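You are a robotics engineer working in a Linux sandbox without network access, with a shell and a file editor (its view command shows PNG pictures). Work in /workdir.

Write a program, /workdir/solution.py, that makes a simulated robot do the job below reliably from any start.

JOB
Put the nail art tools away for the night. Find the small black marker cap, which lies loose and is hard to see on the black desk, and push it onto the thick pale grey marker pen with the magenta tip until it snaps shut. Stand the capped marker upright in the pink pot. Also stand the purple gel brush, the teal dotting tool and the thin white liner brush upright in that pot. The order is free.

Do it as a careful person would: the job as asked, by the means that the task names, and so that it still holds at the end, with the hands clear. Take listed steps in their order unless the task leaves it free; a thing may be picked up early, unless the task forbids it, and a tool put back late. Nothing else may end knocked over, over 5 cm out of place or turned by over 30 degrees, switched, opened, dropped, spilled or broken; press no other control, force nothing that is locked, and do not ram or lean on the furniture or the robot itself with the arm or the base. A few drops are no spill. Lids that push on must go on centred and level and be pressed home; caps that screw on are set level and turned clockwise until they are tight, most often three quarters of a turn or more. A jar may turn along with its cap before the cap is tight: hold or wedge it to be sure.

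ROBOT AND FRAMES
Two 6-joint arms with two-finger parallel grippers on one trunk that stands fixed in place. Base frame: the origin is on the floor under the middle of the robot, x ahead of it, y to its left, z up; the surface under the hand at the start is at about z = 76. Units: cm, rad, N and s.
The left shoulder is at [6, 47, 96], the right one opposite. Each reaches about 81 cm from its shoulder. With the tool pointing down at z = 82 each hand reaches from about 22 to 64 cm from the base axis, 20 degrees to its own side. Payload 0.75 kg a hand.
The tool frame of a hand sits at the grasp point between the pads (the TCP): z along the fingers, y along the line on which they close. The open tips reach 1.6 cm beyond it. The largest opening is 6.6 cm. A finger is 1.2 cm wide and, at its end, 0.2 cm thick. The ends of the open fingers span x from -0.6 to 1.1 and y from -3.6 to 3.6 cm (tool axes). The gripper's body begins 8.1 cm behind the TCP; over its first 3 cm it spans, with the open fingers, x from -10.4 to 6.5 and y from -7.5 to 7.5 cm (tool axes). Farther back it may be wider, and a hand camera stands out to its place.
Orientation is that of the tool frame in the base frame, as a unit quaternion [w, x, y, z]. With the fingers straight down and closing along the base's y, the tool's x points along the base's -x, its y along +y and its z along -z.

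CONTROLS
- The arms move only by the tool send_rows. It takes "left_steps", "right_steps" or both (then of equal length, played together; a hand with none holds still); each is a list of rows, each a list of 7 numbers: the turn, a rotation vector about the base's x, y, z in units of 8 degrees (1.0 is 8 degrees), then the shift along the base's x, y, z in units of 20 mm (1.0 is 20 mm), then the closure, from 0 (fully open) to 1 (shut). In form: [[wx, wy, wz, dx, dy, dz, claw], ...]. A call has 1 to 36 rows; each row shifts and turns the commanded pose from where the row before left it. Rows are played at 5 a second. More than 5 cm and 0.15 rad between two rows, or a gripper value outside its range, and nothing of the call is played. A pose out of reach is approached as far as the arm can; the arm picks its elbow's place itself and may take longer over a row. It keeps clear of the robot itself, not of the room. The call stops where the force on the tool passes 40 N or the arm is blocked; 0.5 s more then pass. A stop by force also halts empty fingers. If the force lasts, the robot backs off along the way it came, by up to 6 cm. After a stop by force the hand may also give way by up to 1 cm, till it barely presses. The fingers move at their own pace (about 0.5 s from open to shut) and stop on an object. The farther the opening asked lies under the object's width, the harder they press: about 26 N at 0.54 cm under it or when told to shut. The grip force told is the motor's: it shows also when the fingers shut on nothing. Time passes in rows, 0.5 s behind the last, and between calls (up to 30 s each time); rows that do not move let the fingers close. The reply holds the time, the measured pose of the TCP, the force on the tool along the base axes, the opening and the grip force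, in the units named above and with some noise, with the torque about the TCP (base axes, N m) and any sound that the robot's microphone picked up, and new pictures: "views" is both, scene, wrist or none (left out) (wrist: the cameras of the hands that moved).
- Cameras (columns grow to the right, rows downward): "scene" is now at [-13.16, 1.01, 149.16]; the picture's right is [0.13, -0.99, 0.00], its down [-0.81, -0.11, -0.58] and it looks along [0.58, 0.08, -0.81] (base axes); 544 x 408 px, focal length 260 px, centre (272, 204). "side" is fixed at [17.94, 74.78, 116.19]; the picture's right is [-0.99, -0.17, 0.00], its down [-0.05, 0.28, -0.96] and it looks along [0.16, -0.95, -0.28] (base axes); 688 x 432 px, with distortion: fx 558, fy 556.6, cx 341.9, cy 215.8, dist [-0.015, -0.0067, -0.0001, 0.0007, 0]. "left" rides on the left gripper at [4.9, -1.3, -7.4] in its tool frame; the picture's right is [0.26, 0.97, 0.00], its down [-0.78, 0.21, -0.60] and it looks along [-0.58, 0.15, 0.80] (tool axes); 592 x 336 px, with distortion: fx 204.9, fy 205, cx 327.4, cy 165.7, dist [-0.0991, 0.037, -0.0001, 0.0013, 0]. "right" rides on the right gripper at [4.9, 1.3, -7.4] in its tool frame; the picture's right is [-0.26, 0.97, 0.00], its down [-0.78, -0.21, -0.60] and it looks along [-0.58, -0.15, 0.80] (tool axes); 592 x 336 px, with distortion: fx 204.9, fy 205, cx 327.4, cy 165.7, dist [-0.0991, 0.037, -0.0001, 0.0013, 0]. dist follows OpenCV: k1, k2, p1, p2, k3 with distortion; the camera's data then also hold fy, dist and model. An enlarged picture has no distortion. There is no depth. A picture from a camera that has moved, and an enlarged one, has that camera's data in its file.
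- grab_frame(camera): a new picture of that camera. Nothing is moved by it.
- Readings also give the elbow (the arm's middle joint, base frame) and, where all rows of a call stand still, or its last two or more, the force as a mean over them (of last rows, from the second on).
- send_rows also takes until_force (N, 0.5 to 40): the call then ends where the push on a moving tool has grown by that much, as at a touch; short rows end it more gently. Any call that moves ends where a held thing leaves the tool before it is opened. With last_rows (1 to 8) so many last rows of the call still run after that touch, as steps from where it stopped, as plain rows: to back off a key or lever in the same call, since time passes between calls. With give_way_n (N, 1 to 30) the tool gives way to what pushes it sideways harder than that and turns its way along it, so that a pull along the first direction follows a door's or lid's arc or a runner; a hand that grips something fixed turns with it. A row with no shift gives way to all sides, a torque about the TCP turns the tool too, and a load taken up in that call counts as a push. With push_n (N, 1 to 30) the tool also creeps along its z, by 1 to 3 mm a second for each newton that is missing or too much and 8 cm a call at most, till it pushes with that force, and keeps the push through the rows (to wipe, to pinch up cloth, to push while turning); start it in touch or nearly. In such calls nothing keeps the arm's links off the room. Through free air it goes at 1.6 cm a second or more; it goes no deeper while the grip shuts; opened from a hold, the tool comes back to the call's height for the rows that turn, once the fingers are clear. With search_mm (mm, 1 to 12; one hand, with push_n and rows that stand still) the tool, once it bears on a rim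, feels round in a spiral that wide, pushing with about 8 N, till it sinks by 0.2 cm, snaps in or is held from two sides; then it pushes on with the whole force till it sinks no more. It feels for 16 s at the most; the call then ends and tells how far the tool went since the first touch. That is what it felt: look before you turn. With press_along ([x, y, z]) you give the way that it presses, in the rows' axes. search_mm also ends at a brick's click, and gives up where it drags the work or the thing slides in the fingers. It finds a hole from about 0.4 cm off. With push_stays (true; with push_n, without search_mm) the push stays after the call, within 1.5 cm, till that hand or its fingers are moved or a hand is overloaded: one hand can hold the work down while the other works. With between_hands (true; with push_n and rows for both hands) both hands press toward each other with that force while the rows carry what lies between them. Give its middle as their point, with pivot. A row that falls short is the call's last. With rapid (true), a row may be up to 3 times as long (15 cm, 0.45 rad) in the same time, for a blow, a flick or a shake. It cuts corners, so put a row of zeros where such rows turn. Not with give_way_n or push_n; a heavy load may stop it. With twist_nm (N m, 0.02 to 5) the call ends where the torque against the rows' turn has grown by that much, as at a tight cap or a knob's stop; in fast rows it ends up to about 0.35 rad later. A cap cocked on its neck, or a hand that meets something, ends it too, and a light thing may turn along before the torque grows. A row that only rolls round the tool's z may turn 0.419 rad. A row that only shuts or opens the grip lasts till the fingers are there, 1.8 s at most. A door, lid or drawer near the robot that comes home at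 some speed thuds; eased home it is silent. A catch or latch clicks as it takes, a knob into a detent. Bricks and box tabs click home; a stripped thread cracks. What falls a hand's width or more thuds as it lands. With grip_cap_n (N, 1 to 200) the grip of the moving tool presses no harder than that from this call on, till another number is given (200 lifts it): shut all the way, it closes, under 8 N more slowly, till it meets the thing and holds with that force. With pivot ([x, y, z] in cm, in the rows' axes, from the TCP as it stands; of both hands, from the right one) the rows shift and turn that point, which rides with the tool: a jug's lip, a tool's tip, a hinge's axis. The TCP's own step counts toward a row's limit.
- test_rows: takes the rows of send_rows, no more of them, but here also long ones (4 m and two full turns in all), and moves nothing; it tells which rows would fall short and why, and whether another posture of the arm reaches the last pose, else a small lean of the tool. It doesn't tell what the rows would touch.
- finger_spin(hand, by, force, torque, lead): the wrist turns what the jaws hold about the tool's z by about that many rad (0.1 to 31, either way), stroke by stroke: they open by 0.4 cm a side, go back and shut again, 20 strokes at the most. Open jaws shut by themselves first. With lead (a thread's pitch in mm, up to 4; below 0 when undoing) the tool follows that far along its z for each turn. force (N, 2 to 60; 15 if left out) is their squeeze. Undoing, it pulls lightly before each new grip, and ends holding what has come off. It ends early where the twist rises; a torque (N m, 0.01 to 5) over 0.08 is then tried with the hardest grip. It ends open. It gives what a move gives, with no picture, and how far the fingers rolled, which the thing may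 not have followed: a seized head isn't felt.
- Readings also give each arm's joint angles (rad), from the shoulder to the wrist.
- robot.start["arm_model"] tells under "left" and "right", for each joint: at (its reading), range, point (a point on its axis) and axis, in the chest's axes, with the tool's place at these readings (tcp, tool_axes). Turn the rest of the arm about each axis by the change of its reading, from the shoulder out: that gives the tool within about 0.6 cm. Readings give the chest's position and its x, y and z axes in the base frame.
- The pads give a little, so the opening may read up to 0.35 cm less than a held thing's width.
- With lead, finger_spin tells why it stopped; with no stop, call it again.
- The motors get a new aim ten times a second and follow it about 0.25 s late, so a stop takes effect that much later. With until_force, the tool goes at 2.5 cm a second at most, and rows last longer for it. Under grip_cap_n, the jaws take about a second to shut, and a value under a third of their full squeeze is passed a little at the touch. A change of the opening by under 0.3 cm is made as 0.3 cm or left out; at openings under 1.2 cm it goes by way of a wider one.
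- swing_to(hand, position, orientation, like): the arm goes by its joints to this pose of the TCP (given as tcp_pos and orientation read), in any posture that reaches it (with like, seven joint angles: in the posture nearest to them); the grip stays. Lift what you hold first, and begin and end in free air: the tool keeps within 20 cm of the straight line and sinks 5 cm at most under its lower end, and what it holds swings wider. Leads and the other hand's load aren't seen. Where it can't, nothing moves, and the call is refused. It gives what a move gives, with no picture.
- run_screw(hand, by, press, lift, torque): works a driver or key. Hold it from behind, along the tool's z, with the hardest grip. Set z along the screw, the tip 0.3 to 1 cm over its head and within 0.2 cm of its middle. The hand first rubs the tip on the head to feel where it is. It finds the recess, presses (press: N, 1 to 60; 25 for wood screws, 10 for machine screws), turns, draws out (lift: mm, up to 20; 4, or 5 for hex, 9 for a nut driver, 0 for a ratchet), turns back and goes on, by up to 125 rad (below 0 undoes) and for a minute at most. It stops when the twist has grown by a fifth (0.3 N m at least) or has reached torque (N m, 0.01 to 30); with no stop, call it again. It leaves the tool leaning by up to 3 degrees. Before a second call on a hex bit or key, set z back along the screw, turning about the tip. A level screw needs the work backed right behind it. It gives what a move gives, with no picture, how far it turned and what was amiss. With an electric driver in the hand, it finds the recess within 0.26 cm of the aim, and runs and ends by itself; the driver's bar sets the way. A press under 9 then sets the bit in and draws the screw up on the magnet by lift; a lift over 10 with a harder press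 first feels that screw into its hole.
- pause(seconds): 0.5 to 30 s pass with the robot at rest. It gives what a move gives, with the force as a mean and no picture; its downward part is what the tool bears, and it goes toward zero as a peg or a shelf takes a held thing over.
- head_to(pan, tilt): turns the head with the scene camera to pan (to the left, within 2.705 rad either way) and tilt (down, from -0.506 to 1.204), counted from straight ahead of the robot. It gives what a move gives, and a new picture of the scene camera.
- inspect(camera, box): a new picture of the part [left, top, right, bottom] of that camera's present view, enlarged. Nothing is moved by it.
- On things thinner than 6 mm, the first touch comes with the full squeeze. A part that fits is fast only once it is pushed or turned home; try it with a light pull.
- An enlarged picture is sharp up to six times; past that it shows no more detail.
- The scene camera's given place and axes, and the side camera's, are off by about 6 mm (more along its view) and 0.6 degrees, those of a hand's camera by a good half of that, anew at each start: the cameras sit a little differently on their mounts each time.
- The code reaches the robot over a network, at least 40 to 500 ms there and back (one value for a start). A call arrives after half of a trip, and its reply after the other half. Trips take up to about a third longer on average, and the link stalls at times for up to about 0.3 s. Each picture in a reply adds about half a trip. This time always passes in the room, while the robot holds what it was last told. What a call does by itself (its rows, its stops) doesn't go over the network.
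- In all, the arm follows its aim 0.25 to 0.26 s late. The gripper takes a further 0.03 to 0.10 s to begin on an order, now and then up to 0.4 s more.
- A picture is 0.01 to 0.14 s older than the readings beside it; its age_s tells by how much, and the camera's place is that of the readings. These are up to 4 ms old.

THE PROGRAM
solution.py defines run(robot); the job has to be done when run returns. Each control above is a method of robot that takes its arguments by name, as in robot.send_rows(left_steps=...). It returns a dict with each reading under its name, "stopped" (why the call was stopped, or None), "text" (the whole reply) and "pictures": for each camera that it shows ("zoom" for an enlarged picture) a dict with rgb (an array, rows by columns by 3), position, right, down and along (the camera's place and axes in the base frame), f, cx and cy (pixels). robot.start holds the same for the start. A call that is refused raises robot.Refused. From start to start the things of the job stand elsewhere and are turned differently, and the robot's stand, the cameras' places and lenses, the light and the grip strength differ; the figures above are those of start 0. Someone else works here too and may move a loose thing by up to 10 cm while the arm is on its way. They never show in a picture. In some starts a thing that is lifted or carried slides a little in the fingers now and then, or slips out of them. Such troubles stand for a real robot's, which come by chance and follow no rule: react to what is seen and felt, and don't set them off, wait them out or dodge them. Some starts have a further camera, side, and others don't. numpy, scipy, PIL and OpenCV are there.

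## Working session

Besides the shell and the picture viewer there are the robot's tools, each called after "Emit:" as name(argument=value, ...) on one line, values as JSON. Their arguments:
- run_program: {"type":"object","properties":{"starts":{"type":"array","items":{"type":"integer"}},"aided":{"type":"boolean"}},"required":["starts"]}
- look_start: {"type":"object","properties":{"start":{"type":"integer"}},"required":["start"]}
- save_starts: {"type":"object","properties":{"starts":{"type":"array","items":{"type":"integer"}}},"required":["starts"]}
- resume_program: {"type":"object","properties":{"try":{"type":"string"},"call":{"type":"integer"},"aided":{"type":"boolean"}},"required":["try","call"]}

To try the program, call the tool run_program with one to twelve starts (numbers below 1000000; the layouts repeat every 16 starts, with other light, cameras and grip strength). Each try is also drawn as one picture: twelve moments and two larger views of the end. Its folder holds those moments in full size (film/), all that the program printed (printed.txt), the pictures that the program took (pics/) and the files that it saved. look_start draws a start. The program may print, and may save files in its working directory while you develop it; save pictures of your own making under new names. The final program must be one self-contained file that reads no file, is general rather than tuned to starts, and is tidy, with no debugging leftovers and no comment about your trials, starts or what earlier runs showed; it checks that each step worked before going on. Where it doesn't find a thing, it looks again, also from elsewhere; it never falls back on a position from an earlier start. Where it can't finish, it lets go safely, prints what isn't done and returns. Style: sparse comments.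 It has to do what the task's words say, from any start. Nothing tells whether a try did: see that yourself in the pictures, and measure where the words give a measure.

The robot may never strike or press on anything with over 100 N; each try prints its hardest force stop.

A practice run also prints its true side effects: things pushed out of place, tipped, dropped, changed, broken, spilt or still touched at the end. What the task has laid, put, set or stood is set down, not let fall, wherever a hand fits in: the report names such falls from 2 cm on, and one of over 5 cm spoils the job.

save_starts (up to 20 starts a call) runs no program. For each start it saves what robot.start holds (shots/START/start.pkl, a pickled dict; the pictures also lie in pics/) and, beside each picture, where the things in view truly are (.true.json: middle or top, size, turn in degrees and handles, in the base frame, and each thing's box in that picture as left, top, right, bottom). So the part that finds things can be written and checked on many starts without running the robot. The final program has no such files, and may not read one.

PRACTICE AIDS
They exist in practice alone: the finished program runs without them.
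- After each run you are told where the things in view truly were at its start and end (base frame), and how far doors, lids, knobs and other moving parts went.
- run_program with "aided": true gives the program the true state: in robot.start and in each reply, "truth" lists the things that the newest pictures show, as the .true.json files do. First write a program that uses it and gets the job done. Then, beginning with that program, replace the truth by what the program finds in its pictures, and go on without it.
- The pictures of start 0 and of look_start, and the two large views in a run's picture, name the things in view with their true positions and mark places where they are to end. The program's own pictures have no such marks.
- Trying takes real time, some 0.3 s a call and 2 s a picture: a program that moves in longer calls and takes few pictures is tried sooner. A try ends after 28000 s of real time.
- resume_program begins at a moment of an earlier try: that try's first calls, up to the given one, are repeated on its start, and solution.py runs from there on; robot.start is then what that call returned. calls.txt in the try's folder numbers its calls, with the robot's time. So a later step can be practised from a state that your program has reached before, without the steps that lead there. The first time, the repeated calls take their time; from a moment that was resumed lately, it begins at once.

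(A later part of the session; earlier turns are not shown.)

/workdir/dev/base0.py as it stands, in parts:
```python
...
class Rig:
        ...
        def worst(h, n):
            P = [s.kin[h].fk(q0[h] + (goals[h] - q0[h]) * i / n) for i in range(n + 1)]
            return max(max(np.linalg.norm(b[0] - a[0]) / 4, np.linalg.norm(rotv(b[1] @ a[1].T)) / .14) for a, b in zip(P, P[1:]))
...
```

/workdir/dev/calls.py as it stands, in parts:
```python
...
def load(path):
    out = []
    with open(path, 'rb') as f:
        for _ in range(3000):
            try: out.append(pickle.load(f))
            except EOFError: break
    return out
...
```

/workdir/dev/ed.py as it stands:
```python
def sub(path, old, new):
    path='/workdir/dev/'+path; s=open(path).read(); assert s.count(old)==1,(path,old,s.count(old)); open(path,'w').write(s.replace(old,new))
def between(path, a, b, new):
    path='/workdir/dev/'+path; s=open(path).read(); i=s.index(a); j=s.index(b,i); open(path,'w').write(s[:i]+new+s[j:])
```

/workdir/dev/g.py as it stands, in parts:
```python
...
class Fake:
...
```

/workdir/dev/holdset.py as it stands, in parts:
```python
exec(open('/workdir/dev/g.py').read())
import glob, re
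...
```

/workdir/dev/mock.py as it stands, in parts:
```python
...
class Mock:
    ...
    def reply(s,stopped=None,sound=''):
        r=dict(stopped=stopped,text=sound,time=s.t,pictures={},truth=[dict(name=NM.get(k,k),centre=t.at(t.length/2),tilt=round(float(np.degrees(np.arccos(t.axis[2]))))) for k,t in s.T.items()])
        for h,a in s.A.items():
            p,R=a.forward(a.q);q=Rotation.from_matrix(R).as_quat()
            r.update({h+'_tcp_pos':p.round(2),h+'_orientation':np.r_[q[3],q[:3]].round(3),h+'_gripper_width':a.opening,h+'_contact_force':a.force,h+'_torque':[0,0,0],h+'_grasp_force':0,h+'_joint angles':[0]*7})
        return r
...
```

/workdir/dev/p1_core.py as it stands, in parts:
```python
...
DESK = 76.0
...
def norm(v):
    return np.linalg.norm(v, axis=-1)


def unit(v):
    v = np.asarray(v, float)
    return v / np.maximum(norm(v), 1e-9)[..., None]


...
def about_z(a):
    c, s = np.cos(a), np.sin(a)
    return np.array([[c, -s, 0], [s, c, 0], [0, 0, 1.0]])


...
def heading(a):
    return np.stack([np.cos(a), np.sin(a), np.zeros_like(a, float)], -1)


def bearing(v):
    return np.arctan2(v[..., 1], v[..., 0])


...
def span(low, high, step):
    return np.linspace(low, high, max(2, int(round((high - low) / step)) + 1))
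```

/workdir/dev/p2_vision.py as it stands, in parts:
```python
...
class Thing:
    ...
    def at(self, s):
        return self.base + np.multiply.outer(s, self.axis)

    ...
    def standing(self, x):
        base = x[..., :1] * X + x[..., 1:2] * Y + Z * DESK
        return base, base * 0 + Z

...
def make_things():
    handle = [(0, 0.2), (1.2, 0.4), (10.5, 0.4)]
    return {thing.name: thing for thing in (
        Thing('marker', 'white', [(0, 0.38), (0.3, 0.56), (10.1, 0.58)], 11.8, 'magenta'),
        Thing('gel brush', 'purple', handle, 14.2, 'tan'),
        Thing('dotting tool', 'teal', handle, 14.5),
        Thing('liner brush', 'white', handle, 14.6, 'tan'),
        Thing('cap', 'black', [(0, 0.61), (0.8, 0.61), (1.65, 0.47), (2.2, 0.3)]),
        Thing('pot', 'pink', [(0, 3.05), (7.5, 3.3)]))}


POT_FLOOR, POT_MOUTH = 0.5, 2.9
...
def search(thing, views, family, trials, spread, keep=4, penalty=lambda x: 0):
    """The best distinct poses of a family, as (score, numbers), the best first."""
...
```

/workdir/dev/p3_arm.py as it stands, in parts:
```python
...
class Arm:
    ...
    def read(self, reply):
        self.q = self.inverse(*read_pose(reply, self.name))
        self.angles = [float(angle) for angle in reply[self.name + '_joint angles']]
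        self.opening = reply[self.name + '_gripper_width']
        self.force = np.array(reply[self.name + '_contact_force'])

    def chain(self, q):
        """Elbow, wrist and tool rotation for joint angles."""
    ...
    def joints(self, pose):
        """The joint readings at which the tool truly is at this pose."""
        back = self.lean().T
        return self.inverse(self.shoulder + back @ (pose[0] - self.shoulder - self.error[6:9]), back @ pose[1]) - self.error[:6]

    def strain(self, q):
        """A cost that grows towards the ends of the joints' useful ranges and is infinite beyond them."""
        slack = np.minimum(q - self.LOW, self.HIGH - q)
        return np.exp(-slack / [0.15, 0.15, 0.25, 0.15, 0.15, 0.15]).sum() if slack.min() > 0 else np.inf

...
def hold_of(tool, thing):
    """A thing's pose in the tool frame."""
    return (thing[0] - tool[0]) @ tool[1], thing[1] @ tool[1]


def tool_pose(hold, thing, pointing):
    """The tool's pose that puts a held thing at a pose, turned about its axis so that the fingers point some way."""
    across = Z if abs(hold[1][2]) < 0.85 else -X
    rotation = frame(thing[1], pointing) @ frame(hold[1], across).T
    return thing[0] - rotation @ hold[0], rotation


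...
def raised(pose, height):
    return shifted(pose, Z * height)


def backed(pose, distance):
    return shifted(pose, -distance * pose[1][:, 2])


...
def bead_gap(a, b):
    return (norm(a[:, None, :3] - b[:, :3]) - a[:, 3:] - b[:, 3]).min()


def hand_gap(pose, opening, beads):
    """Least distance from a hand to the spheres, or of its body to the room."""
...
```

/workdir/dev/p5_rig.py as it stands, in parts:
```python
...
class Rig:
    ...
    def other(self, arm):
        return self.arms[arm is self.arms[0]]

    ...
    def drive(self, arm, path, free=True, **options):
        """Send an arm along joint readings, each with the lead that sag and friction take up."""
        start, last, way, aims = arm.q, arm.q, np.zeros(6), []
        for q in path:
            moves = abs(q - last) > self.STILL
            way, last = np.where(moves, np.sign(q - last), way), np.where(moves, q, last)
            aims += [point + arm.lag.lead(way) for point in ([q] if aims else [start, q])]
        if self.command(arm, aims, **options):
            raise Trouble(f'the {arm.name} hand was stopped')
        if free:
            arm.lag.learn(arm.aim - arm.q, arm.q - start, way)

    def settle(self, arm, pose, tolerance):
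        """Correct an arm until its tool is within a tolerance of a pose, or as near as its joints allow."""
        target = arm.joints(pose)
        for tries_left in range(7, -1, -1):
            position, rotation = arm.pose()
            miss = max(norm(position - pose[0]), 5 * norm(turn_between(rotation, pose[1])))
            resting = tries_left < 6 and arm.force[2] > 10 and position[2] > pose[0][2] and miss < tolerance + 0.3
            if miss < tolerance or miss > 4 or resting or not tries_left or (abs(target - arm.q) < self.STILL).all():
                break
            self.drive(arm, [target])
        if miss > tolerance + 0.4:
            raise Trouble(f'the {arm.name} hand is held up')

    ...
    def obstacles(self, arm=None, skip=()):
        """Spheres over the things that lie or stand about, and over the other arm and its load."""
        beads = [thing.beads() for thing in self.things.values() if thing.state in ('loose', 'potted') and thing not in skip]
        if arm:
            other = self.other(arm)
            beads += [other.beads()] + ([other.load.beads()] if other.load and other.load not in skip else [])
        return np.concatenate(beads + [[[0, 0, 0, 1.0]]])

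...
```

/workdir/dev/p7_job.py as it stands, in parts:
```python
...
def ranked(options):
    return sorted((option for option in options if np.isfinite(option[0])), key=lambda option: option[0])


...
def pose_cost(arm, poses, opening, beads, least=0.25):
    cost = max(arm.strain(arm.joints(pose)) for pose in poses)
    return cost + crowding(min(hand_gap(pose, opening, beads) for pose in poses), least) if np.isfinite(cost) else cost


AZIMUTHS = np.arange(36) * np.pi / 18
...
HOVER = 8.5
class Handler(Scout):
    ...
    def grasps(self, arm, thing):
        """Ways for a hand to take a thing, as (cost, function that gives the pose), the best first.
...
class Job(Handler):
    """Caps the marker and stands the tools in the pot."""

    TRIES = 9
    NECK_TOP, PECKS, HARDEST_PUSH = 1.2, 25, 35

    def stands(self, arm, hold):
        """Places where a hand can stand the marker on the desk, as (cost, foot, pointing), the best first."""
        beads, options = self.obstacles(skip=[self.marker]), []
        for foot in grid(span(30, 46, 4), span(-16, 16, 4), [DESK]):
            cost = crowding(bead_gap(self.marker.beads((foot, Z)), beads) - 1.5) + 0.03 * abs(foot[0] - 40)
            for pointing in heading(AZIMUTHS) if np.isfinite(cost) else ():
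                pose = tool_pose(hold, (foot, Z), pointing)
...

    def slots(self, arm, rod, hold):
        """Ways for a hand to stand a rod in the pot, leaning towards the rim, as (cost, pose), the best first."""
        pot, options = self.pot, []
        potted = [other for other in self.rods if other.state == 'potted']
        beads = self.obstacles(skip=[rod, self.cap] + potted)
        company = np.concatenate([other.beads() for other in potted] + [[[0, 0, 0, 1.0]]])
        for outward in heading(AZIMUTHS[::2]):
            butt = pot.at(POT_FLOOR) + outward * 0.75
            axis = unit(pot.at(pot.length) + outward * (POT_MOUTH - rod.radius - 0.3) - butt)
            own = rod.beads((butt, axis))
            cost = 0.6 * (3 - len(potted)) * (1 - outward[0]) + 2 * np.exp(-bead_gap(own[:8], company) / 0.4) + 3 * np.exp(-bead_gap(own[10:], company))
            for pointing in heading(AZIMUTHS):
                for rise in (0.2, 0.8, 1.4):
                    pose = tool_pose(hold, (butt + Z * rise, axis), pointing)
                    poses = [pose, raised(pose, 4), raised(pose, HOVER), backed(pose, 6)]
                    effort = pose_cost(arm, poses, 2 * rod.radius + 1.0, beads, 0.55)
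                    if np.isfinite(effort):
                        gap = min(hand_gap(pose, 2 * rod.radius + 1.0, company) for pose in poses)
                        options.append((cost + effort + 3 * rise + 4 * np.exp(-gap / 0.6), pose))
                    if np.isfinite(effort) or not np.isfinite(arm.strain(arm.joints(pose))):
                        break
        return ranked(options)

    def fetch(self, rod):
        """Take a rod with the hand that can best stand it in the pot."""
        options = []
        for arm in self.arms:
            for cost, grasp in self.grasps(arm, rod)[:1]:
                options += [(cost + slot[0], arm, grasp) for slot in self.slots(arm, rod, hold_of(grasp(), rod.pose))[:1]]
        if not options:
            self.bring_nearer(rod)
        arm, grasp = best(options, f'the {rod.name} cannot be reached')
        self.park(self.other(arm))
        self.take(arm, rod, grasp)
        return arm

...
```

View /workdir/v/m.png

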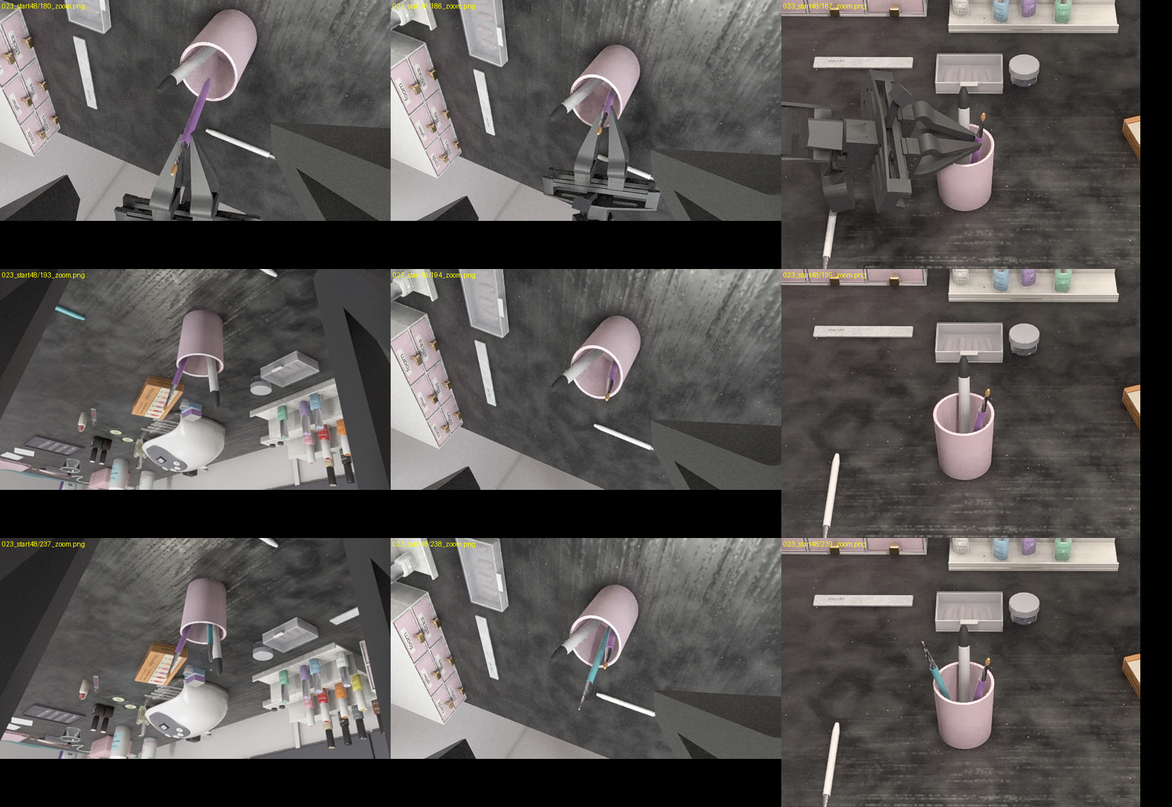

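```bash
cd /workdir; cat > /tmp/t3.py <<'EOF'
import re,glob,numpy as np
v=lambda s: np.array([float(x) for x in s.split()])
rows=[]
for f in sorted(glob.glob('runs/02[0-4]_*/dev.txt')):
    for l in open(f):
        m=re.search(r'^\[(\d+)-(\d+)\].* settle tol ([\d.]+) (\w) dp \[(.*?)\] dr ([\d.]+) F \[(.*?)\]',l)
        if m: rows.append((f[5:16],int(m[1]),int(m[2])-int(m[1]),float(m[3]),v(m[5]),v(m[7])))
F=np.array([r[5] for r in rows]); print(len(F)); print(np.percentile(np.linalg.norm(F,axis=1),[50,90,99,100])); print(np.percentile(F,[0,1,50,99,100],axis=0))
print(np.bincount([r[2] for r in rows]))
for r in rows:
    if np.linalg.norm(r[5])>19 or r[2]>4: print(r)
EOF
python3 /tmp/t3.py; grep -h TROUBLE runs/02[0-4]_*/dev.txt | sed 's/^[^ ]* //' | sort | uniq -c; cat dev/calls.py; sed -n 1,60p dev/mock.py
```

```text
701
[11.18033989 22.09072203 30.14962686 35.        ]
[[-19. -30. -11.]
 [-15. -25. -10.]
 [ -1.   1.   4.]
 [ 16.  25.  11.]
 [ 23.  28.  19.]]
[359 270  44  13   5   3   0   7]
('021_start17', 61, 1, 0.5, array([0.17, 0.06, 0.01]), array([-11.,  25.,   1.]))
('021_start17', 67, 0, 0.15, array([-0.04, -0.08, -0.02]), array([-10.,  22.,   5.]))
('021_start17', 103, 0, 0.1, array([ 0.04, -0.02, -0.06]), array([-12., -15.,   1.]))
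('021_start17', 121, 1, 0.5, array([-0.01, -0.15, -0.07]), array([ 15., -20.,  -4.]))
('021_start17', 126, 0, 0.25, array([-0.05, -0.02,  0.02]), array([-13.,  15.,   1.]))
('021_start17', 127, 1, 0.25, array([-0.07, -0.07,  0.01]), array([-11.,  16.,   3.]))
('021_start17', 152, 1, 0.5, array([-0.03, -0.12,  0.02]), array([ 11., -15.,  -7.]))
('021_start17', 180, 1, 0.5, array([0.07, 0.36, 0.34]), array([11., 17., -6.]))
('021_start17', 188, 0, 0.25, array([-0.06, -0.15, -0.12]), array([-10., -15.,   7.]))
('021_start17', 209, 0, 0.5, array([ 0.05,  0.2 , -0.34]), array([-10.,  17.,   2.]))
('021_start17', 213, 0, 0.25, array([ 0.  , -0.07,  0.03]), array([ 10., -21.,  -7.]))
('021_start23', 83, 0, 0.5, array([0.16, 0.14, 0.04]), array([-13., -15.,  -2.]))
('021_start23', 119, 1, 0.5, array([-0.02, -0.14, -0.46]), array([ 14., -26.,  -3.]))
('021_start23', 124, 0, 0.25, array([ 0.07,  0.05, -0.08]), array([ 13., -27.,  -3.]))
('021_start23', 125, 1, 0.25, array([0.03, 0.06, 0.07]), array([-11.,  23.,   4.]))
('021_start23', 149, 2, 0.5, array([0.15, 0.02, 0.16]), array([  8., -17.,  -7.]))
('021_start23', 155, 0, 0.25, array([ 0.04, -0.08,  0.18]), array([-8., 19.,  3.]))
('021_start23', 175, 2, 0.15, array([-0.05, -0.06,  0.13]), array([ -9., -13.,  12.]))
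('021_start23', 180, 1, 0.5, array([0.1 , 0.2 , 0.13]), array([ 8., 18., -6.]))
('021_start25', 69, 1, 0.5, array([ 0.07, -0.08, -0.09]), array([-12., -15.,   0.]))
('021_start25', 114, 0, 0.25, array([-0.02, -0.03,  0.04]), array([-19.,  12.,   2.]))
('021_start25', 116, 0, 0.25, array([ 0.01,  0.06, -0.23]), array([-16.,  11.,   7.]))
('021_start25', 145, 0, 0.25, array([-0.17, -0.06, -0.05]), array([-15.,  12.,   4.]))
('021_start25', 146, 1, 0.25, array([-0.04,  0.03, -0.01]), array([-15.,  12.,   6.]))
('021_start25', 166, 1, 0.15, array([-0.08, -0.05,  0.03]), array([ -8., -18.,  10.]))
('021_start25', 170, 1, 0.5, array([0.26, 0.01, 0.15]), array([15., 11., -7.]))
('021_start25', 205, 0, 0.25, array([-0.01, -0.06, -0.13]), array([  9., -18.,  -7.]))
('021_start26', 135, 1, 0.5, array([-0.22, -0.  , -0.13]), array([ 16., -23.,  -3.]))
('021_start26', 140, 0, 0.25, array([ 0.13, -0.04,  0.15]), array([-15.,  22.,  -1.]))
('021_start26', 141, 1, 0.25, array([-0.08, -0.1 , -0.  ]), array([-13.,  20.,   3.]))
('021_start26', 167, 1, 0.5, array([-0.04, -0.15, -0.2 ]), array([ 11., -19.,  -5.]))
('021_start26', 172, 0, 0.25, array([ 0.03,  0.05, -0.04]), array([ 11., -19.,  -6.]))
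('021_start26', 204, 0, 0.25, array([-0.03, -0.01, -0.02]), array([-16.,  -8.,   7.]))
('021_start26', 222, 7, 0.15, array([0.04, 0.04, 0.2 ]), array([-1., -3., 13.]))
('021_start26', 233, 1, 0.5, array([0.17, 0.07, 0.45]), array([12., 13., -7.]))
('021_start28', 48, 1, 0.5, array([ 0.17, -0.08, -0.03]), array([-10.,  22.,   0.]))
('021_start28', 54, 0, 0.15, array([-0.1 ,  0.04,  0.02]), array([-10.,  20.,   8.]))
('021_start28', 112, 1, 0.5, array([-0.26, -0.18, -0.06]), array([ 17., -25.,  -2.]))
('021_start28', 119, 1, 0.25, array([-0.03, -0.03, -0.09]), array([-14.,  21.,   4.]))
('021_start28', 144, 1, 0.5, array([ 0.06, -0.07,  0.02]), array([ 12., -16.,  -7.]))
('021_start28', 173, 1, 0.5, array([-0.11,  0.03, -0.11]), array([16.,  9., -6.]))
('021_start28', 209, 0, 0.25, array([-0.09,  0.07,  0.04]), array([ 11., -20.,  -6.]))
('021_start28', 210, 1, 0.25, array([ 0.  , -0.04, -0.02]), array([-9., 16.,  6.]))
('021_start29', 70, 1, 0.5, array([ 0.09, -0.09,  0.01]), array([-12., -17.,   2.]))
('021_start29', 79, 0, 0.5, array([0.05, 0.01, 0.16]), array([-15., -20.,  -3.]))
('021_start29', 83, 7, 0.1, array([-0.02, -0.02,  0.18]), array([ 7., 11.,  6.]))
('021_start29', 116, 2, 0.5, array([ 0.02, -0.09,  0.21]), array([ 15., -24.,  -4.]))
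('021_start29', 122, 0, 0.25, array([-0.05,  0.1 ,  0.21]), array([-15.,  23.,   1.]))
('021_start29', 124, 0, 0.25, array([-0.05,  0.  , -0.01]), array([-13.,  19.,   7.]))
('021_start29', 149, 0, 0.15, array([ 0.01, -0.  ,  0.08]), array([ -8., -20.,   5.]))
('021_start29', 160, 0, 0.25, array([-0.06, -0.09, -0.07]), array([-11., -15.,   4.]))
('021_start29', 182, 1, 0.5, array([-0.17, -0.13, -0.22]), array([ 20., -16.,  -7.]))
('021_start29', 187, 0, 0.25, array([ 0.03,  0.2 , -0.08]), array([-18.,  15.,   2.]))
('021_start29', 189, 0, 0.25, array([0.12, 0.11, 0.08]), array([-16.,  13.,   7.]))
('021_start29', 212, 1, 0.5, array([ 0.04, -0.01,  0.24]), array([10., 16., -6.]))
('021_start29', 244, 1, 0.5, array([ 0.07, -0.08,  0.02]), array([ 12., -18.,  -8.]))
('021_start30', 81, 1, 0.5, array([ 0.02,  0.13, -0.22]), array([-7., 21.,  2.]))
('021_start30', 105, 1, 0.5, array([ 0.08,  0.01, -0.  ]), array([-8., 23., -1.]))
('021_start30', 215, 1, 0.5, array([-0.12, -0.08, -0.09]), array([ 17., -27.,  -2.]))
('021_start30', 220, 0, 0.25, array([ 0.15,  0.11, -0.03]), array([ 15., -24.,  -2.]))
('021_start30', 245, 1, 0.15, array([0.06, 0.05, 0.12]), array([ -6., -18.,   5.]))
('021_start30', 249, 1, 0.5, array([ 0.04, -0.  , -0.07]), array([10., 17., -6.]))
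('021_start30', 274, 7, 0.15, array([0.12, 0.08, 0.12]), array([ 3.,  3., 19.]))
('021_start30', 308, 1, 0.25, array([-0.05,  0.03, -0.09]), array([-16., -25.,   3.]))
('021_start30', 311, 7, 0.15, array([0.11, 0.11, 0.29]), array([-12., -22.,  12.]))
('021_start30', 334, 2, 0.5, array([0.04, 0.02, 0.01]), array([ 9., 16., -6.]))
('021_start31', 53, 1, 0.25, array([-0.01,  0.2 , -0.1 ]), array([-10.,  16.,   4.]))
('021_start31', 120, 1, 0.5, array([-0.07,  0.04, -0.41]), array([ 11., -17.,  -4.]))
('021_start31', 125, 0, 0.25, array([-0.02, -0.12,  0.16]), array([-14.,  22.,  -1.]))
('021_start31', 128, 1, 0.25, array([-0.13, -0.05, -0.13]), array([-12.,  20.,   4.]))
('021_start31', 161, 0, 0.25, array([ 0.  ,  0.05, -0.23]), array([-9., 18.,  7.]))
('021_start31', 181, 5, 0.15, array([0.01, 0.07, 0.12]), array([-5., -8.,  5.]))
('021_start31', 219, 1, 0.5, array([ 0.05,  0.18, -0.12]), array([  9., -25.,  -7.]))
('021_start31', 224, 0, 0.5, array([0.19, 0.14, 0.06]), array([-9., 21.,  0.]))
('021_start31', 228, 0, 0.25, array([ 0.12,  0.02, -0.01]), array([-14.,  28.,  -1.]))
('022_start30', 49, 1, 0.5, array([0.21, 0.13, 0.01]), array([-11.,  26.,  -1.]))
('022_start30', 106, 1, 0.5, array([-0.07, -0.04, -0.08]), array([ 18., -30.,  -1.]))
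('022_start30', 112, 0, 0.25, array([ 0.04,  0.12, -0.02]), array([-16.,  25.,   0.]))
('022_start30', 113, 1, 0.25, array([ 0.02,  0.11, -0.06]), array([-13.,  21.,   4.]))
('022_start30', 115, 0, 0.25, array([-0.09,  0.  , -0.09]), array([-14.,  24.,   6.]))
('022_start30', 144, 0, 0.25, array([-0.09,  0.01, -0.05]), array([ 9., 16., -6.]))
('022_start30', 203, 1, 0.5, array([0.11, 0.09, 0.09]), array([ 11., -28.,  -5.]))
('022_start30', 215, 1, 0.25, array([-0.07, -0.01, -0.07]), array([-9., 17.,  2.]))
('022_start30', 217, 1, 0.25, array([ 0.03,  0.09, -0.11]), array([-11.,  18.,   5.]))
('022_start31', 79, 0, 0.5, array([ 0.17,  0.13, -0.12]), array([-14., -17.,  -3.]))
('022_start31', 91, 1, 0.1, array([-0.01, -0.04, -0.08]), array([-14., -16.,  -2.]))
('022_start31', 102, 0, 0.1, array([ 0.03, -0.03,  0.05]), array([12., 15., -2.]))
('022_start31', 137, 1, 0.5, array([ 0.05, -0.2 , -0.17]), array([ 15., -25.,  -2.]))
('022_start31', 143, 0, 0.25, array([-0.03, -0.09, -0.03]), array([-13.,  18.,  -1.]))
('022_start31', 169, 1, 0.5, array([-0.03, -0.18,  0.3 ]), array([ 11., -18.,  -6.]))
('022_start31', 176, 0, 0.5, array([ 0.01, -0.15,  0.13]), array([ 10., -18.,  -8.]))
('022_start31', 207, 1, 0.5, array([0.  , 0.23, 0.02]), array([10., 19., -5.]))
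('022_start31', 215, 0, 0.25, array([-0.01,  0.02,  0.  ]), array([-10., -16.,   6.]))
('022_start31', 249, 1, 0.5, array([0.03, 0.  , 0.18]), array([ 10., -20.,  -7.]))
('022_start31', 255, 0, 0.25, array([-0.05,  0.15,  0.01]), array([-10.,  17.,   4.]))
('022_start32', 70, 1, 0.5, array([ 0.13, -0.13,  0.03]), array([-13., -15.,   0.]))
('022_start32', 79, 0, 0.5, array([-0.04,  0.21,  0.23]), array([-12., -17.,  -2.]))
('022_start32', 108, 1, 0.5, array([-0.08, -0.23, -0.3 ]), array([ 18., -24.,  -3.]))
('022_start32', 114, 0, 0.25, array([-0.02,  0.04, -0.02]), array([ 16., -24.,  -3.]))
('022_start32', 115, 1, 0.25, array([-0.14,  0.03, -0.18]), array([-12.,  19.,   4.]))
('022_start32', 117, 0, 0.25, array([-0.04,  0.02, -0.05]), array([-11.,  16.,   4.]))
('022_start32', 142, 2, 0.5, array([ 0.02, -0.1 ,  0.13]), array([ 11., -17.,  -6.]))
('022_start32', 149, 0, 0.25, array([0.05, 0.07, 0.17]), array([-10.,  16.,   3.]))
('022_start32', 175, 1, 0.5, array([0.04, 0.29, 0.1 ]), array([10., 18., -8.]))
('022_start32', 181, 0, 0.25, array([-0.09, -0.03,  0.01]), array([-11., -16.,   3.]))
('022_start32', 182, 1, 0.25, array([-0.15,  0.13, -0.01]), array([-10., -16.,   6.]))
('022_start32', 207, 1, 0.5, array([-0.07, -0.07,  0.01]), array([  9., -16.,  -7.]))
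('022_start39', 81, 0, 0.5, array([ 0.16,  0.04, -0.26]), array([-13., -15.,  -1.]))
('022_start39', 99, 5, 0.1, array([-0.02, -0.08, -0.12]), array([-2., -2., -7.]))
('022_start39', 123, 2, 0.5, array([ 0.08, -0.01, -0.12]), array([  9., -18.,  -5.]))
('022_start39', 178, 1, 0.5, array([ 0.2 ,  0.27, -0.15]), array([-9., 28.,  0.]))
('022_start39', 182, 3, 0.25, array([0.01, 0.03, 0.02]), array([  8., -28.,  -6.]))
('022_start39', 187, 1, 0.15, array([0.01, 0.07, 0.06]), array([-8., 27.,  4.]))
('022_start39', 191, 1, 0.5, array([-0.06,  0.06,  0.34]), array([  8., -17.,  -7.]))
('022_start39', 232, 0, 0.25, array([ 0.12, -0.07, -0.09]), array([  7., -24.,  -7.]))
('022_start39', 234, 0, 0.25, array([-0.03,  0.01,  0.02]), array([-6., 19.,  5.]))
('022_start40', 68, 1, 0.5, array([-0.12,  0.02,  0.01]), array([-13., -19.,   1.]))
('022_start40', 106, 7, 0.1, array([ 0.  , -0.  , -0.03]), array([ 3.,  6., -3.]))
('022_start40', 118, 0, 0.1, array([ 0.02, -0.01, -0.03]), array([13., 25., -1.]))
('022_start40', 123, 1, 0.1, array([-0.01,  0.06,  0.09]), array([14., 28.,  0.]))
('022_start40', 129, 3, 0.1, array([ 0.01, -0.02, -0.12]), array([12., 24., -2.]))
('022_start40', 148, 5, 0.1, array([-0.06, -0.05,  0.02]), array([ -7., -14.,  -5.]))
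('022_start40', 171, 2, 0.5, array([-0.1 , -0.11, -0.07]), array([ 23., -25.,   0.]))
('022_start40', 178, 2, 0.25, array([-0.04,  0.04, -0.06]), array([-13.,  15.,   0.]))
('022_start40', 274, 1, 0.5, array([-0.03, -0.07, -0.14]), array([ 11., -16.,  -7.]))
('022_start43', 50, 1, 0.5, array([ 0.09,  0.11, -0.04]), array([-10.,  22.,   0.]))
('022_start43', 84, 1, 0.2, array([-0.13,  0.05, -0.1 ]), array([16., 13., -3.]))
('022_start43', 115, 1, 0.5, array([-0.1 , -0.02, -0.16]), array([ 12., -27.,  -3.]))
('022_start43', 121, 0, 0.25, array([-0.13,  0.07, -0.15]), array([-10.,  19.,   2.]))
('022_start43', 122, 1, 0.25, array([ 0.09,  0.01, -0.1 ]), array([-8., 20.,  5.]))
('022_start43', 148, 1, 0.5, array([-0.05, -0.05, -0.01]), array([  8., -19.,  -7.]))
('022_start43', 206, 1, 0.25, array([-0.14,  0.05,  0.07]), array([-11., -15.,   4.]))
('022_start43', 209, 7, 0.15, array([0.05, 0.04, 0.15]), array([2., 2., 8.]))
('024_start48', 93, 0, 0.5, array([0.17, 0.18, 0.07]), array([-14., -18.,  -3.]))
('024_start48', 122, 1, 0.5, array([-0.08, -0.09, -0.21]), array([ 17., -24.,  -3.]))
('024_start48', 129, 1, 0.25, array([-0.06,  0.02, -0.22]), array([-13.,  18.,   3.]))
('024_start48', 131, 0, 0.25, array([ 0.01,  0.05, -0.  ]), array([-12.,  16.,   5.]))
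('024_start48', 166, 1, 0.5, array([-0.05, -0.13, -0.08]), array([ 12., -17.,  -5.]))
('024_start48', 193, 0, 0.15, array([-0.03,  0.04, -0.03]), array([-7., 26.,  6.]))
('024_start48', 196, 1, 0.5, array([-0.02, -0.09, -0.19]), array([ 13., -19.,  -6.]))
('024_start52', 49, 1, 0.5, array([ 0.17,  0.1 , -0.09]), array([-9., 19.,  1.]))
('024_start52', 56, 0, 0.15, array([-0.  ,  0.  , -0.02]), array([-7., 18.,  6.]))
('024_start52', 90, 7, 0.1, array([-0.03,  0.04,  0.13]), array([ -8., -10.,   1.]))
('024_start52', 115, 1, 0.5, array([-0.24, -0.05, -0.21]), array([ 16., -24.,  -3.]))
('024_start52', 150, 1, 0.5, array([-0.1 , -0.13,  0.04]), array([ 13., -18.,  -7.]))
('024_start52', 157, 1, 0.25, array([-0.04, -0.17,  0.03]), array([-11.,  14.,   7.]))
('024_start52', 220, 1, 0.25, array([ 0.15,  0.06, -0.19]), array([ 11., -17.,  -7.]))
('024_start53', 86, 1, 0.1, array([-0.01, -0.01, -0.04]), array([11., 16., -2.]))
('024_start53', 110, 1, 0.5, array([-0.07, -0.22, -0.33]), array([ 14., -22.,  -3.]))
('024_start53', 116, 0, 0.25, array([0.06, 0.17, 0.01]), array([-12.,  18.,   0.]))
      2 take TROUBLE the cap is not where it was
      1 take TROUBLE the liner brush is not under the hand
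      2 take TROUBLE the marker is not under the hand
import pickle, sys
def load(path):
    out = []
    with open(path, 'rb') as f:
        for _ in range(3000):
            try: out.append(pickle.load(f))
            except EOFError: break
    return out
if __name__ == '__main__':
    import numpy as np
    np.set_printoptions(precision=2, suppress=True, linewidth=220)
    calls = load(sys.argv[1] + '/calls.pkl'); a, b = int(sys.argv[2]), int(sys.argv[3])
    for n, (name, k, r) in enumerate(calls):
        if a <= n <= b and name != 'inspect':
            side = 'left' if 'left_steps' in k else 'right'
            rows = np.array(k.get(side + '_steps', [[0] * 7]))
            print(n, name, side, len(rows), 'sum', rows[:, :6].sum(0) * [.1396, .1396, .1396, 2, 2, 2], 'pos', np.array(r[side + '_tcp_pos']), 'q', np.array(r[side + '_joint angles']), 'F', np.array(r[side + '_contact_force']).round(), r[side + '_gripper_width'], r.get('stopped'))
"""Crude stand-in for the simulator: kinematics with dead bands and errors, flat-shaded pictures, sticky grasps."""
import sys,pickle,json,glob,runpy,os,numpy as np,cv2,types
G={};exec(''.join(open(f'/workdir/dev/{p}.py').read() for p in('p1_core','p2_vision','p3_arm')),G);globals().update({k:v for k,v in G.items() if k[0]!='_'})
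COL=dict(white=(235,235,235),purple=(185,120,225),teal=(60,190,195),black=(22,22,22),pink=(215,170,185),magenta=(150,40,110),tan=(215,160,95),metal=(190,190,190))
NM={'marker':'marker pen','cap':'marker cap','pot':'brush pot'}
class Mock:
    class Refused(Exception): pass
    def __init__(s,n,trouble=0):
        s.rng=np.random.default_rng(n);s.start=st=pickle.load(open(f'/workdir/shots/{n%16}/start.pkl','rb'));th={}
        for f in glob.glob(f'/workdir/shots/{n%16}/pics/*.true.json'):
            for t in json.load(open(f))['things']: th[t['name']]=t
        s.T=make_things();s.t=0;s.trouble=trouble;s.moved=set();s.notes=[]
        for k,t in s.T.items():
            c=np.array(th[NM.get(k,k)]['centre']);t.state='loose'
            t.pose=(c+X*t.length/2,-X) if t.is_rod else (c*[1,1,0]+Z*76,Z)
        s.A={h:Arm(h,st) for h in SIDES}
        for a in s.A.values(): a.error=a.SPREAD*s.rng.normal(size=17)*.6;a.cmd=a.forward(a.q);a.bias=s.rng.normal(size=6)*.004
        for p in st['pictures'].values(): p['rgb']=p['rgb']*0+60
        s.head=dict(st['pictures']['scene']);s.snapped=False
    def reply(s,stopped=None,sound=''):
        r=dict(stopped=stopped,text=sound,time=s.t,pictures={},truth=[dict(name=NM.get(k,k),centre=t.at(t.length/2),tilt=round(float(np.degrees(np.arccos(t.axis[2]))))) for k,t in s.T.items()])
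        for h,a in s.A.items():
            p,R=a.forward(a.q);q=Rotation.from_matrix(R).as_quat()
            r.update({h+'_tcp_pos':p.round(2),h+'_orientation':np.r_[q[3],q[:3]].round(3),h+'_gripper_width':a.opening,h+'_contact_force':a.force,h+'_torque':[0,0,0],h+'_grasp_force':0,h+'_joint angles':[0]*7})
        return r
    def fall(s,t,shift=0):
        pot=s.T['pot']
        if t.is_rod and t.axis[2]>.7 and norm((t.base-pot.base)[:2])<2.6 and t.base[2]<82:
            if t.base[2]>78: s.notes.append('fell in '+t.name)
            t.base=t.base*[1,1,0]+Z*76.5;d=unit((t.at(7)-pot.base)*[1,1,0]);t.axis=unit(pot.base+d*(2.95-t.radius)+Z*7.5-t.base);t.state='potted';return
        t.state='loose'
        if not t.is_rod and t.axis[2]>.95 and t.base[2]<76.6 and not shift: t.pose=t.standing(t.base[:2]);return
        b,m=bearing(t.axis),t.at(t.body/2)[:2]
        for _ in range(100):
            t.pose=t.lying(np.r_[m+s.rng.normal(size=2)*shift,b+s.rng.normal()*shift*.3])
            if not shift or s.free(t): break
            shift+=.05
    def free(s,t): return bead_gap(t.beads(),np.concatenate([o.beads() for o in s.T.values() if o is not t and o.state!='on']))>.3 and 24<t.at(t.body/2)[0]<60 and (t is s.T['pot'] or norm((t.at(t.body/2)-s.T['pot'].base)[:2])>3.5)
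    def send_rows(s,**k):
        sound='';m,c=s.T['marker'],s.T['cap']
        for h,a in s.A.items():
            if h+'_steps' not in k: continue
            rows=np.array(k[h+'_steps']);nz=s.rng.normal(size=3)*.11,turn(s.rng.normal(size=3)*.003);a.force=np.zeros(3);assert 1<=len(rows)<=36
            for r in rows:
                assert norm(r[:3])*np.radians(8)<=.15 and norm(r[3:6])*2<=5 and 0<=r[6]<=1,r
                s.t+=.2;a.cmd=(a.cmd[0]+r[3:6]*2,turn(r[:3]*np.radians(8))@a.cmd[1]);q=a.inverse(a.cmd[0]+nz[0],nz[1]@a.cmd[1])-a.bias-.02*np.sin(2*a.q);b=Lag.BAND*1.15
                new=np.clip(a.q,q-b,q+b);assert abs(new-a.q).max()<.7 and new[4]>.12 and abs(new[[3,5]]).max()<3.06,(new,a.q)
                a.q=new;low=a.parts()[:2,:,2].min()-76
                if a.load: low=min(low,a.carried()[0][2]-(76.5 if norm((a.carried()[0]-s.T['pot'].base)[:2])<3 else 76))
                if a.load is c and m.state=='held' and norm((a.carried()[0]-m.at(10.1))[:2])<.4:
                    d=a.carried()[0][2]-m.at(10.1)[2];s.over=d<1.2 and (getattr(s,'over',0) or norm((a.carried()[0]-m.at(10.1))[:2])<.12);low=min(low,d if s.over else d-1.2)
                    if s.over and d<-.5 and not s.snapped: s.snapped=True;sound='heard: snap'
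                if low<0: a.q=a.joints(shifted(a.pose(),-Z*low));a.force=-Z*low*10
                if a.load: a.load.pose=a.carried()
                if s.snapped and c.state!='held': c.pose=m.at(10.1),m.axis;c.state='on'
                want=6.6*(1-r[6]);tip=a.pose()[0]+a.pose()[1]@(FINGERTIP-.25*Z)
                if a.load and want>2*a.load.radius:
                    t,a.load=a.load,None
                    if t is c and s.snapped: t.state='on'
                    else: s.fall(t)
```

```bash
cd /workdir; cat > /tmp/e.py <<'EOF'
import sys; sys.path.insert(0,'dev'); from ed import *
sub('p5_rig.py', """        if free:
            arm.lag.learn""", """        if free and not arm.bears:
            arm.lag.learn""")
sub('p3_arm.py', """        self.force = np.array(reply[self.name + '_contact_force'])
""", """        self.force = np.array(reply[self.name + '_contact_force'])
        self.bears = self.force[2] > 14
""")
sub('p5_rig.py', """            resting = tries_left < 6 and arm.force[2] > 10 and position[2] > pose[0][2] and miss < tolerance + 0.3
""", """            resting = tries_left < 6 and position[2] > pose[0][2] and (arm.bears or arm.force[2] > 10 and miss < tolerance + 0.3)
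""")
between('p7_job.py', "    def slots(self", "    def fetch(self", '''    def slots(self, arm, rod, hold):
        """Ways for a hand to stand a rod in the pot, leaning towards the rim, as (cost, pose), the best first.

        The far side is filled first, so that the hand need not come down among the tips of the others.
        """
        pot, options, opening = self.pot, [], 2 * rod.radius + 1.0
        potted = [other for other in self.rods if other.state == 'potted']
        beads = self.obstacles(skip=[rod, self.cap] + potted)
        company = np.concatenate([other.beads() for other in potted] + [[[0, 0, 0, 1.0]]])
        passed = np.concatenate([company - [0, 0, height, 0] for height in range(7)])
        passed = passed[passed[:, 2] > DESK + pot.length - 2]
        for outward in heading(AZIMUTHS[::2]):
            butt = pot.at(POT_FLOOR) + outward * 0.75
            axis = unit(pot.at(pot.length) + outward * (POT_MOUTH - rod.radius - 0.3) - butt)
            own = rod.beads((butt, axis))
            cost = self.FAR * (3 - len(potted)) * (1 - outward[0]) + min(2 * np.exp(-bead_gap(own[:8], company) / 0.4), 2.5)
            cost += 3 * np.exp(-bead_gap(own[10:], company))
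            for pointing in heading(AZIMUTHS):
                for rise in (0.2, 0.8, 1.4):
                    pose = tool_pose(hold, (butt + Z * rise, axis), pointing)
                    effort = pose_cost(arm, [pose, raised(pose, 4), raised(pose, HOVER), backed(pose, 6)], opening, beads, 0.55)
                    if np.isfinite(effort):
                        gap = hand_gap(pose, opening, passed)
                        options.append((cost + effort + 3 * rise + 4 * np.exp(-gap / 0.6) + 30 * max(0.4 - gap, 0), pose))
                    if np.isfinite(effort) or not np.isfinite(arm.strain(arm.joints(pose))):
                        break
        return ranked(options)

''')
sub('p7_job.py', "    TRIES = 9\n", "    TRIES, FAR = 9, 0.6\n")
EOF
python3 /tmp/e.py; cat dev/ed.py | head -30; sed -n '/def slots/,/def fetch/p' dev/p7_job.py | tail -8
cat > dev/t_slots.py <<'EOF'
exec(open('/workdir/dev/g.py').read())
LAY=[(5,52.6,2.2),(0,51.9,.6),(5,53.2,-6.5),(-5,54.2,.9),(0,53.6,-2.2),(5,51.6,3),(-5,53.9,-1),(5,47.6,-1.1),(10,53.7,-3.5),(5,54.2,-5.2),(-5,53.8,-3.5),(-5,42.4,-11.9),(-5,53.3,-2.7),(10,51.5,1.5),(-5,50.6,-7.6),(5,50.8,1.5)]
def fresh(k,rng):
    r=Fake(); r.start=pickle.load(open(f'/workdir/shots/{k}/start.pkl','rb')); job=Job(r); y0,px,py=LAY[k]
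    for a in job.arms: a.error=a.SPREAD*rng.normal(size=17)*.6; a.q=a.home
    for n,c in {'marker':(39.1,0),'gel brush':(30.9,8),'dotting tool':(30.7,-14),'liner brush':(45.7,12)}.items():
        t=job.things[n]; t.pose=(np.array([c[0]+t.length/2,c[1]+y0,76+t.radius]),-X); t.state='loose'
    job.cap.pose=job.cap.standing(np.array([45.,y0-13])); job.cap.state='loose'
    job.pot.pose=job.pot.standing(np.array([px,py])); job.pot.state='loose'
    return job
def settle_in(job,rod,butt,axis,rng,noise):
    pot=job.pot; butt=butt*[1,1,0]+Z*76.5+np.r_[rng.normal(size=2)*.35,0]
    d=about_z(rng.normal()*noise)@unit((butt+axis*7-pot.base)*[1,1,0])
    rod.pose=butt,unit(pot.at(7.5)+d*(2.9-rod.radius)-butt); rod.state='potted'
if __name__=='__main__':
    Job.FAR=float(sys.argv[1]); worst=[]
    for k in range(16):
        rng=np.random.default_rng(k); job=fresh(k,rng); job.cap.state='on'; line=f'{k:2d}'
        for rod in job.rods:
            opts=[]
            for arm in job.arms:
                for c,g in job.grasps(arm,rod)[:1]:
                    h=hold_of(g(),rod.pose)
                    if rod is job.marker: rod.tip,rod.length='black',12.3
                    opts+=[(c+s[0],arm,h,s) for s in job.slots(arm,rod,h)[:1]]
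                    if rod is job.marker: rod.tip,rod.length='magenta',11.8
            if rod is job.marker: rod.tip,rod.length='black',12.3
            _,arm,h,(c,pose)=min(opts,key=lambda o:o[0]); b,ax=pose[0]+pose[1]@h[0],pose[1]@h[1]
            comp=np.concatenate([o.beads() for o in job.rods if o.state=='potted']+[[[0,0,0,1.]]])
            gap=min(hand_gap(raised(pose,d),1.8,comp) for d in span(0,8,.5)); worst.append(gap)
            line+=f' | {arm.name[0]} out {np.degrees(bearing(ax)):4.0f} pt {np.degrees(bearing(pose[1][:,2])):4.0f} r{b[2]-76.5:.1f} g{gap:4.1f} c{c:4.1f}'
            settle_in(job,rod,b,ax,rng,.2)
        print(line,flush=True)
    print(np.sort(worst)[:12])
EOF
(timeout 550 python3 dev/t_slots.py 0.6 > /tmp/s1.txt &  timeout 550 python3 dev/t_slots.py 1.2 > /tmp/s2.txt; wait); cat /tmp/s1.txt /tmp/s2.txt
```

```text
def sub(path, old, new):
    path='/workdir/dev/'+path; s=open(path).read(); assert s.count(old)==1,(path,old,s.count(old)); open(path,'w').write(s.replace(old,new))
def between(path, a, b, new):
    path='/workdir/dev/'+path; s=open(path).read(); i=s.index(a); j=s.index(b,i); open(path,'w').write(s[:i]+new+s[j:])
                    if np.isfinite(effort):
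                        gap = hand_gap(pose, opening, passed)
                        options.append((cost + effort + 3 * rise + 4 * np.exp(-gap / 0.6) + 30 * max(0.4 - gap, 0), pose))
                    if np.isfinite(effort) or not np.isfinite(arm.strain(arm.joints(pose))):
                        break
        return ranked(options)

    def fetch(self, rod):
 0 | l out   -0 pt  -11 r0.8 g 6.0 c 3.6 | l out -100 pt  -16 r0.2 g 1.7 c 4.1 | r out  120 pt   26 r0.2 g 1.2 c 3.8 | l out   40 pt  -74 r0.2 g 0.8 c 6.8
 1 | l out   -0 pt  -11 r0.8 g 6.0 c 3.7 | l out -100 pt  -16 r0.2 g 1.7 c 3.9 | r out  100 pt   16 r0.2 g 1.2 c 3.9 | l out -160 pt  -37 r0.2 g 0.8 c 7.3
 2 | r out    0 pt    0 r0.2 g 5.5 c 2.2 | l out -160 pt  -76 r0.2 g 1.7 c 5.0 | r out   80 pt  -14 r0.2 g 0.7 c 5.9 | l out  160 pt  -77 r0.2 g 0.8 c 4.9
 3 | l out  -20 pt  -20 r0.2 g 5.5 c 2.9 | l out   80 pt   -4 r0.2 g 1.7 c 4.2 | r out  140 pt   67 r0.2 g 1.1 c 4.6 | l out -120 pt   -6 r0.2 g 1.4 c 3.5
 4 | r out    0 pt   11 r0.8 g 6.0 c 3.6 | l out -100 pt  -26 r0.2 g 2.2 c 4.0 | r out  120 pt   26 r0.2 g 1.0 c 4.1 | l out -160 pt  -37 r0.2 g 1.0 c 5.3
 5 | l out    0 pt    0 r0.8 g 6.0 c 3.5 | l out   80 pt   -4 r0.2 g 1.7 c 4.3 | r out  180 pt   86 r0.2 g 1.2 c 4.3 | l out -120 pt    3 r0.2 g 0.8 c 4.5
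 6 | r out    0 pt   11 r0.8 g 6.0 c 3.8 | l out   80 pt   -4 r0.2 g 1.7 c 3.7 | r out  -80 pt    4 r0.2 g 1.5 c 3.9 | l out  180 pt  -66 r0.2 g 0.4 c 5.4
 7 | r out    0 pt    0 r0.2 g 5.5 c 2.4 | l out   80 pt   -4 r0.2 g 1.7 c 3.5 | r out  180 pt   96 r0.2 g 1.7 c 3.4 | l out  120 pt  -70 r1.4 g 0.4 c 9.8
 8 | l out   -0 pt  -22 r0.8 g 5.8 c 4.3 | l out  -80 pt  -26 r0.2 g 1.7 c 4.1 | r out  120 pt   26 r0.2 g 1.2 c 4.7 | l out -160 pt  -37 r0.2 g 1.0 c 4.3
 9 | r out    0 pt    0 r0.2 g 5.5 c 2.4 | l out -100 pt  -26 r0.2 g 2.2 c 5.2 | r out  120 pt   26 r0.2 g 1.2 c 5.0 | l out -160 pt  -37 r0.2 g 0.6 c 5.5
10 | r out    0 pt    0 r0.8 g 6.0 c 3.6 | r out  -80 pt    4 r0.2 g 1.7 c 3.4 | r out  120 pt   26 r0.2 g 1.2 c 4.0 | l out -140 pt   -8 r0.2 g 0.6 c 6.5
11 | r out    0 pt    0 r0.8 g 6.0 c 3.1 | r out -100 pt  -36 r0.2 g 1.9 c 3.9 | r out  100 pt   26 r0.2 g 0.8 c 4.4 | l out -160 pt  -37 r0.2 g 0.6 c 4.5
12 | r out    0 pt   11 r0.8 g 6.0 c 3.7 | r out  100 pt   16 r0.2 g 1.7 c 4.2 | r out -100 pt   -6 r0.2 g 1.2 c 4.1 | l out -140 pt  -17 r0.2 g 0.9 c 4.7
13 | l out   -0 pt  -11 r0.8 g 6.0 c 3.7 | l out  -80 pt  -16 r0.2 g 1.9 c 3.8 | l out -160 pt  -76 r0.2 g 1.7 c 3.7 | l out  100 pt  -23 r0.2 g 0.8 c 4.8
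14 | r out    0 pt    0 r0.8 g 6.0 c 3.3 | r out  -80 pt    4 r0.2 g 1.7 c 3.8 | r out  140 pt   67 r0.2 g 1.1 c 4.8 | r out -160 pt   86 r0.2 g 1.1 c 3.3
15 | r out    0 pt    0 r0.2 g 5.5 c 2.8 | l out   80 pt   -4 r0.2 g 1.5 c 3.9 | r out  160 pt   86 r0.2 g 2.2 c 3.3 | l out  -60 pt  -26 r0.2 g 0.4 c 7.8
[0.39 0.42 0.44 0.58 0.59 0.6  0.67 0.76 0.78 0.79 0.81 0.82]
 0 | l out   -0 pt  -11 r0.8 g 6.0 c 3.6 | l out   80 pt   -4 r0.2 g 1.7 c 5.4 | r out  -80 pt    4 r0.2 g 1.6 c 4.4 | l out -140 pt  -26 r0.2 g 1.4 c 5.2
 1 | l out   -0 pt  -11 r0.8 g 6.0 c 3.7 | l out  -80 pt  -16 r0.2 g 1.3 c 5.2 | r out  100 pt   16 r0.2 g 1.7 c 4.3 | l out -140 pt  -26 r0.2 g 1.3 c 5.8
 2 | r out    0 pt    0 r0.2 g 5.5 c 2.2 | l out   80 pt  -14 r0.2 g 1.2 c 6.3 | r out  -80 pt    4 r0.2 g 1.7 c 4.0 | l out  180 pt  -66 r0.2 g 1.4 c 3.4
 3 | l out  -20 pt  -20 r0.2 g 5.5 c 3.0 | l out   60 pt  -14 r0.2 g 2.1 c 5.1 | r out  100 pt   27 r0.2 g 1.1 c 5.5 | l out -140 pt  -26 r0.2 g 1.4 c 2.8
 4 | r out    0 pt   11 r0.8 g 6.0 c 3.6 | l out  -80 pt  -26 r0.2 g 1.6 c 5.1 | r out  100 pt   16 r0.2 g 1.7 c 4.8 | l out  180 pt  -57 r0.2 g 1.0 c 4.0
 5 | l out    0 pt    0 r0.8 g 6.0 c 3.5 | l out   80 pt   -4 r0.2 g 1.7 c 5.3 | r out  180 pt   86 r0.2 g 1.2 c 5.5 | l out -120 pt    3 r0.2 g 0.8 c 4.5
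 6 | r out    0 pt   11 r0.8 g 6.0 c 3.8 | l out   80 pt   -4 r0.2 g 1.7 c 4.7 | r out  -80 pt    4 r0.2 g 1.5 c 4.4 | l out  180 pt  -66 r0.2 g 0.4 c 5.4
 7 | r out    0 pt    0 r0.2 g 5.5 c 2.4 | l out   80 pt   -4 r0.2 g 1.7 c 4.5 | r out  -80 pt    4 r0.2 g 1.5 c 4.3 | l out  180 pt  -66 r0.2 g 1.3 c 2.9
 8 | l out   -0 pt  -22 r0.8 g 5.8 c 4.3 | l out  -80 pt  -26 r0.2 g 1.7 c 5.1 | r out  120 pt   26 r0.2 g 1.2 c 5.6 | l out -160 pt  -37 r0.2 g 1.0 c 4.3
 9 | r out    0 pt    0 r0.2 g 5.5 c 2.4 | l out  -80 pt  -26 r0.2 g 1.5 c 6.5 | r out  120 pt   26 r0.2 g 1.2 c 5.9 | l out -140 pt  -26 r0.2 g 1.1 c 4.1
10 | r out    0 pt    0 r0.8 g 6.0 c 3.6 | r out  -60 pt   24 r0.2 g 1.6 c 4.3 | r out  160 pt   66 r0.2 g 1.2 c 4.8 | l out  100 pt  -32 r0.2 g 0.5 c 6.0
11 | r out    0 pt    0 r0.8 g 6.0 c 3.1 | r out  -80 pt  -26 r0.2 g 1.3 c 5.2 | r out  100 pt   26 r0.2 g 1.7 c 4.2 | l out -160 pt  -37 r0.2 g 0.6 c 3.9
12 | r out    0 pt   11 r0.8 g 6.0 c 3.7 | l out   80 pt   -4 r0.2 g 1.7 c 5.6 | r out  -80 pt    4 r0.2 g 1.7 c 4.7 | l out -140 pt  -26 r0.2 g 1.4 c 3.2
13 | l out   -0 pt  -11 r0.8 g 6.0 c 3.7 | l out  -80 pt  -16 r0.2 g 1.9 c 4.8 | r out  120 pt   26 r0.2 g 1.2 c 5.1 | l out -140 pt  -17 r0.2 g 1.0 c 3.9
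14 | r out    0 pt    0 r0.8 g 6.0 c 3.3 | r out  -80 pt    4 r0.2 g 1.7 c 4.8 | r out  140 pt   67 r0.2 g 1.1 c 5.8 | r out -160 pt   86 r0.2 g 1.1 c 3.3
15 | r out    0 pt    0 r0.2 g 5.5 c 2.8 | l out   80 pt   -4 r0.2 g 1.5 c 4.8 | r out  160 pt   86 r0.2 g 2.2 c 4.5 | l out  -60 pt  -26 r0.2 g 0.4 c 7.8
[0.39 0.42 0.54 0.6  0.84 0.96 0.96 0.96 1.07 1.09 1.1  1.1 ]
```

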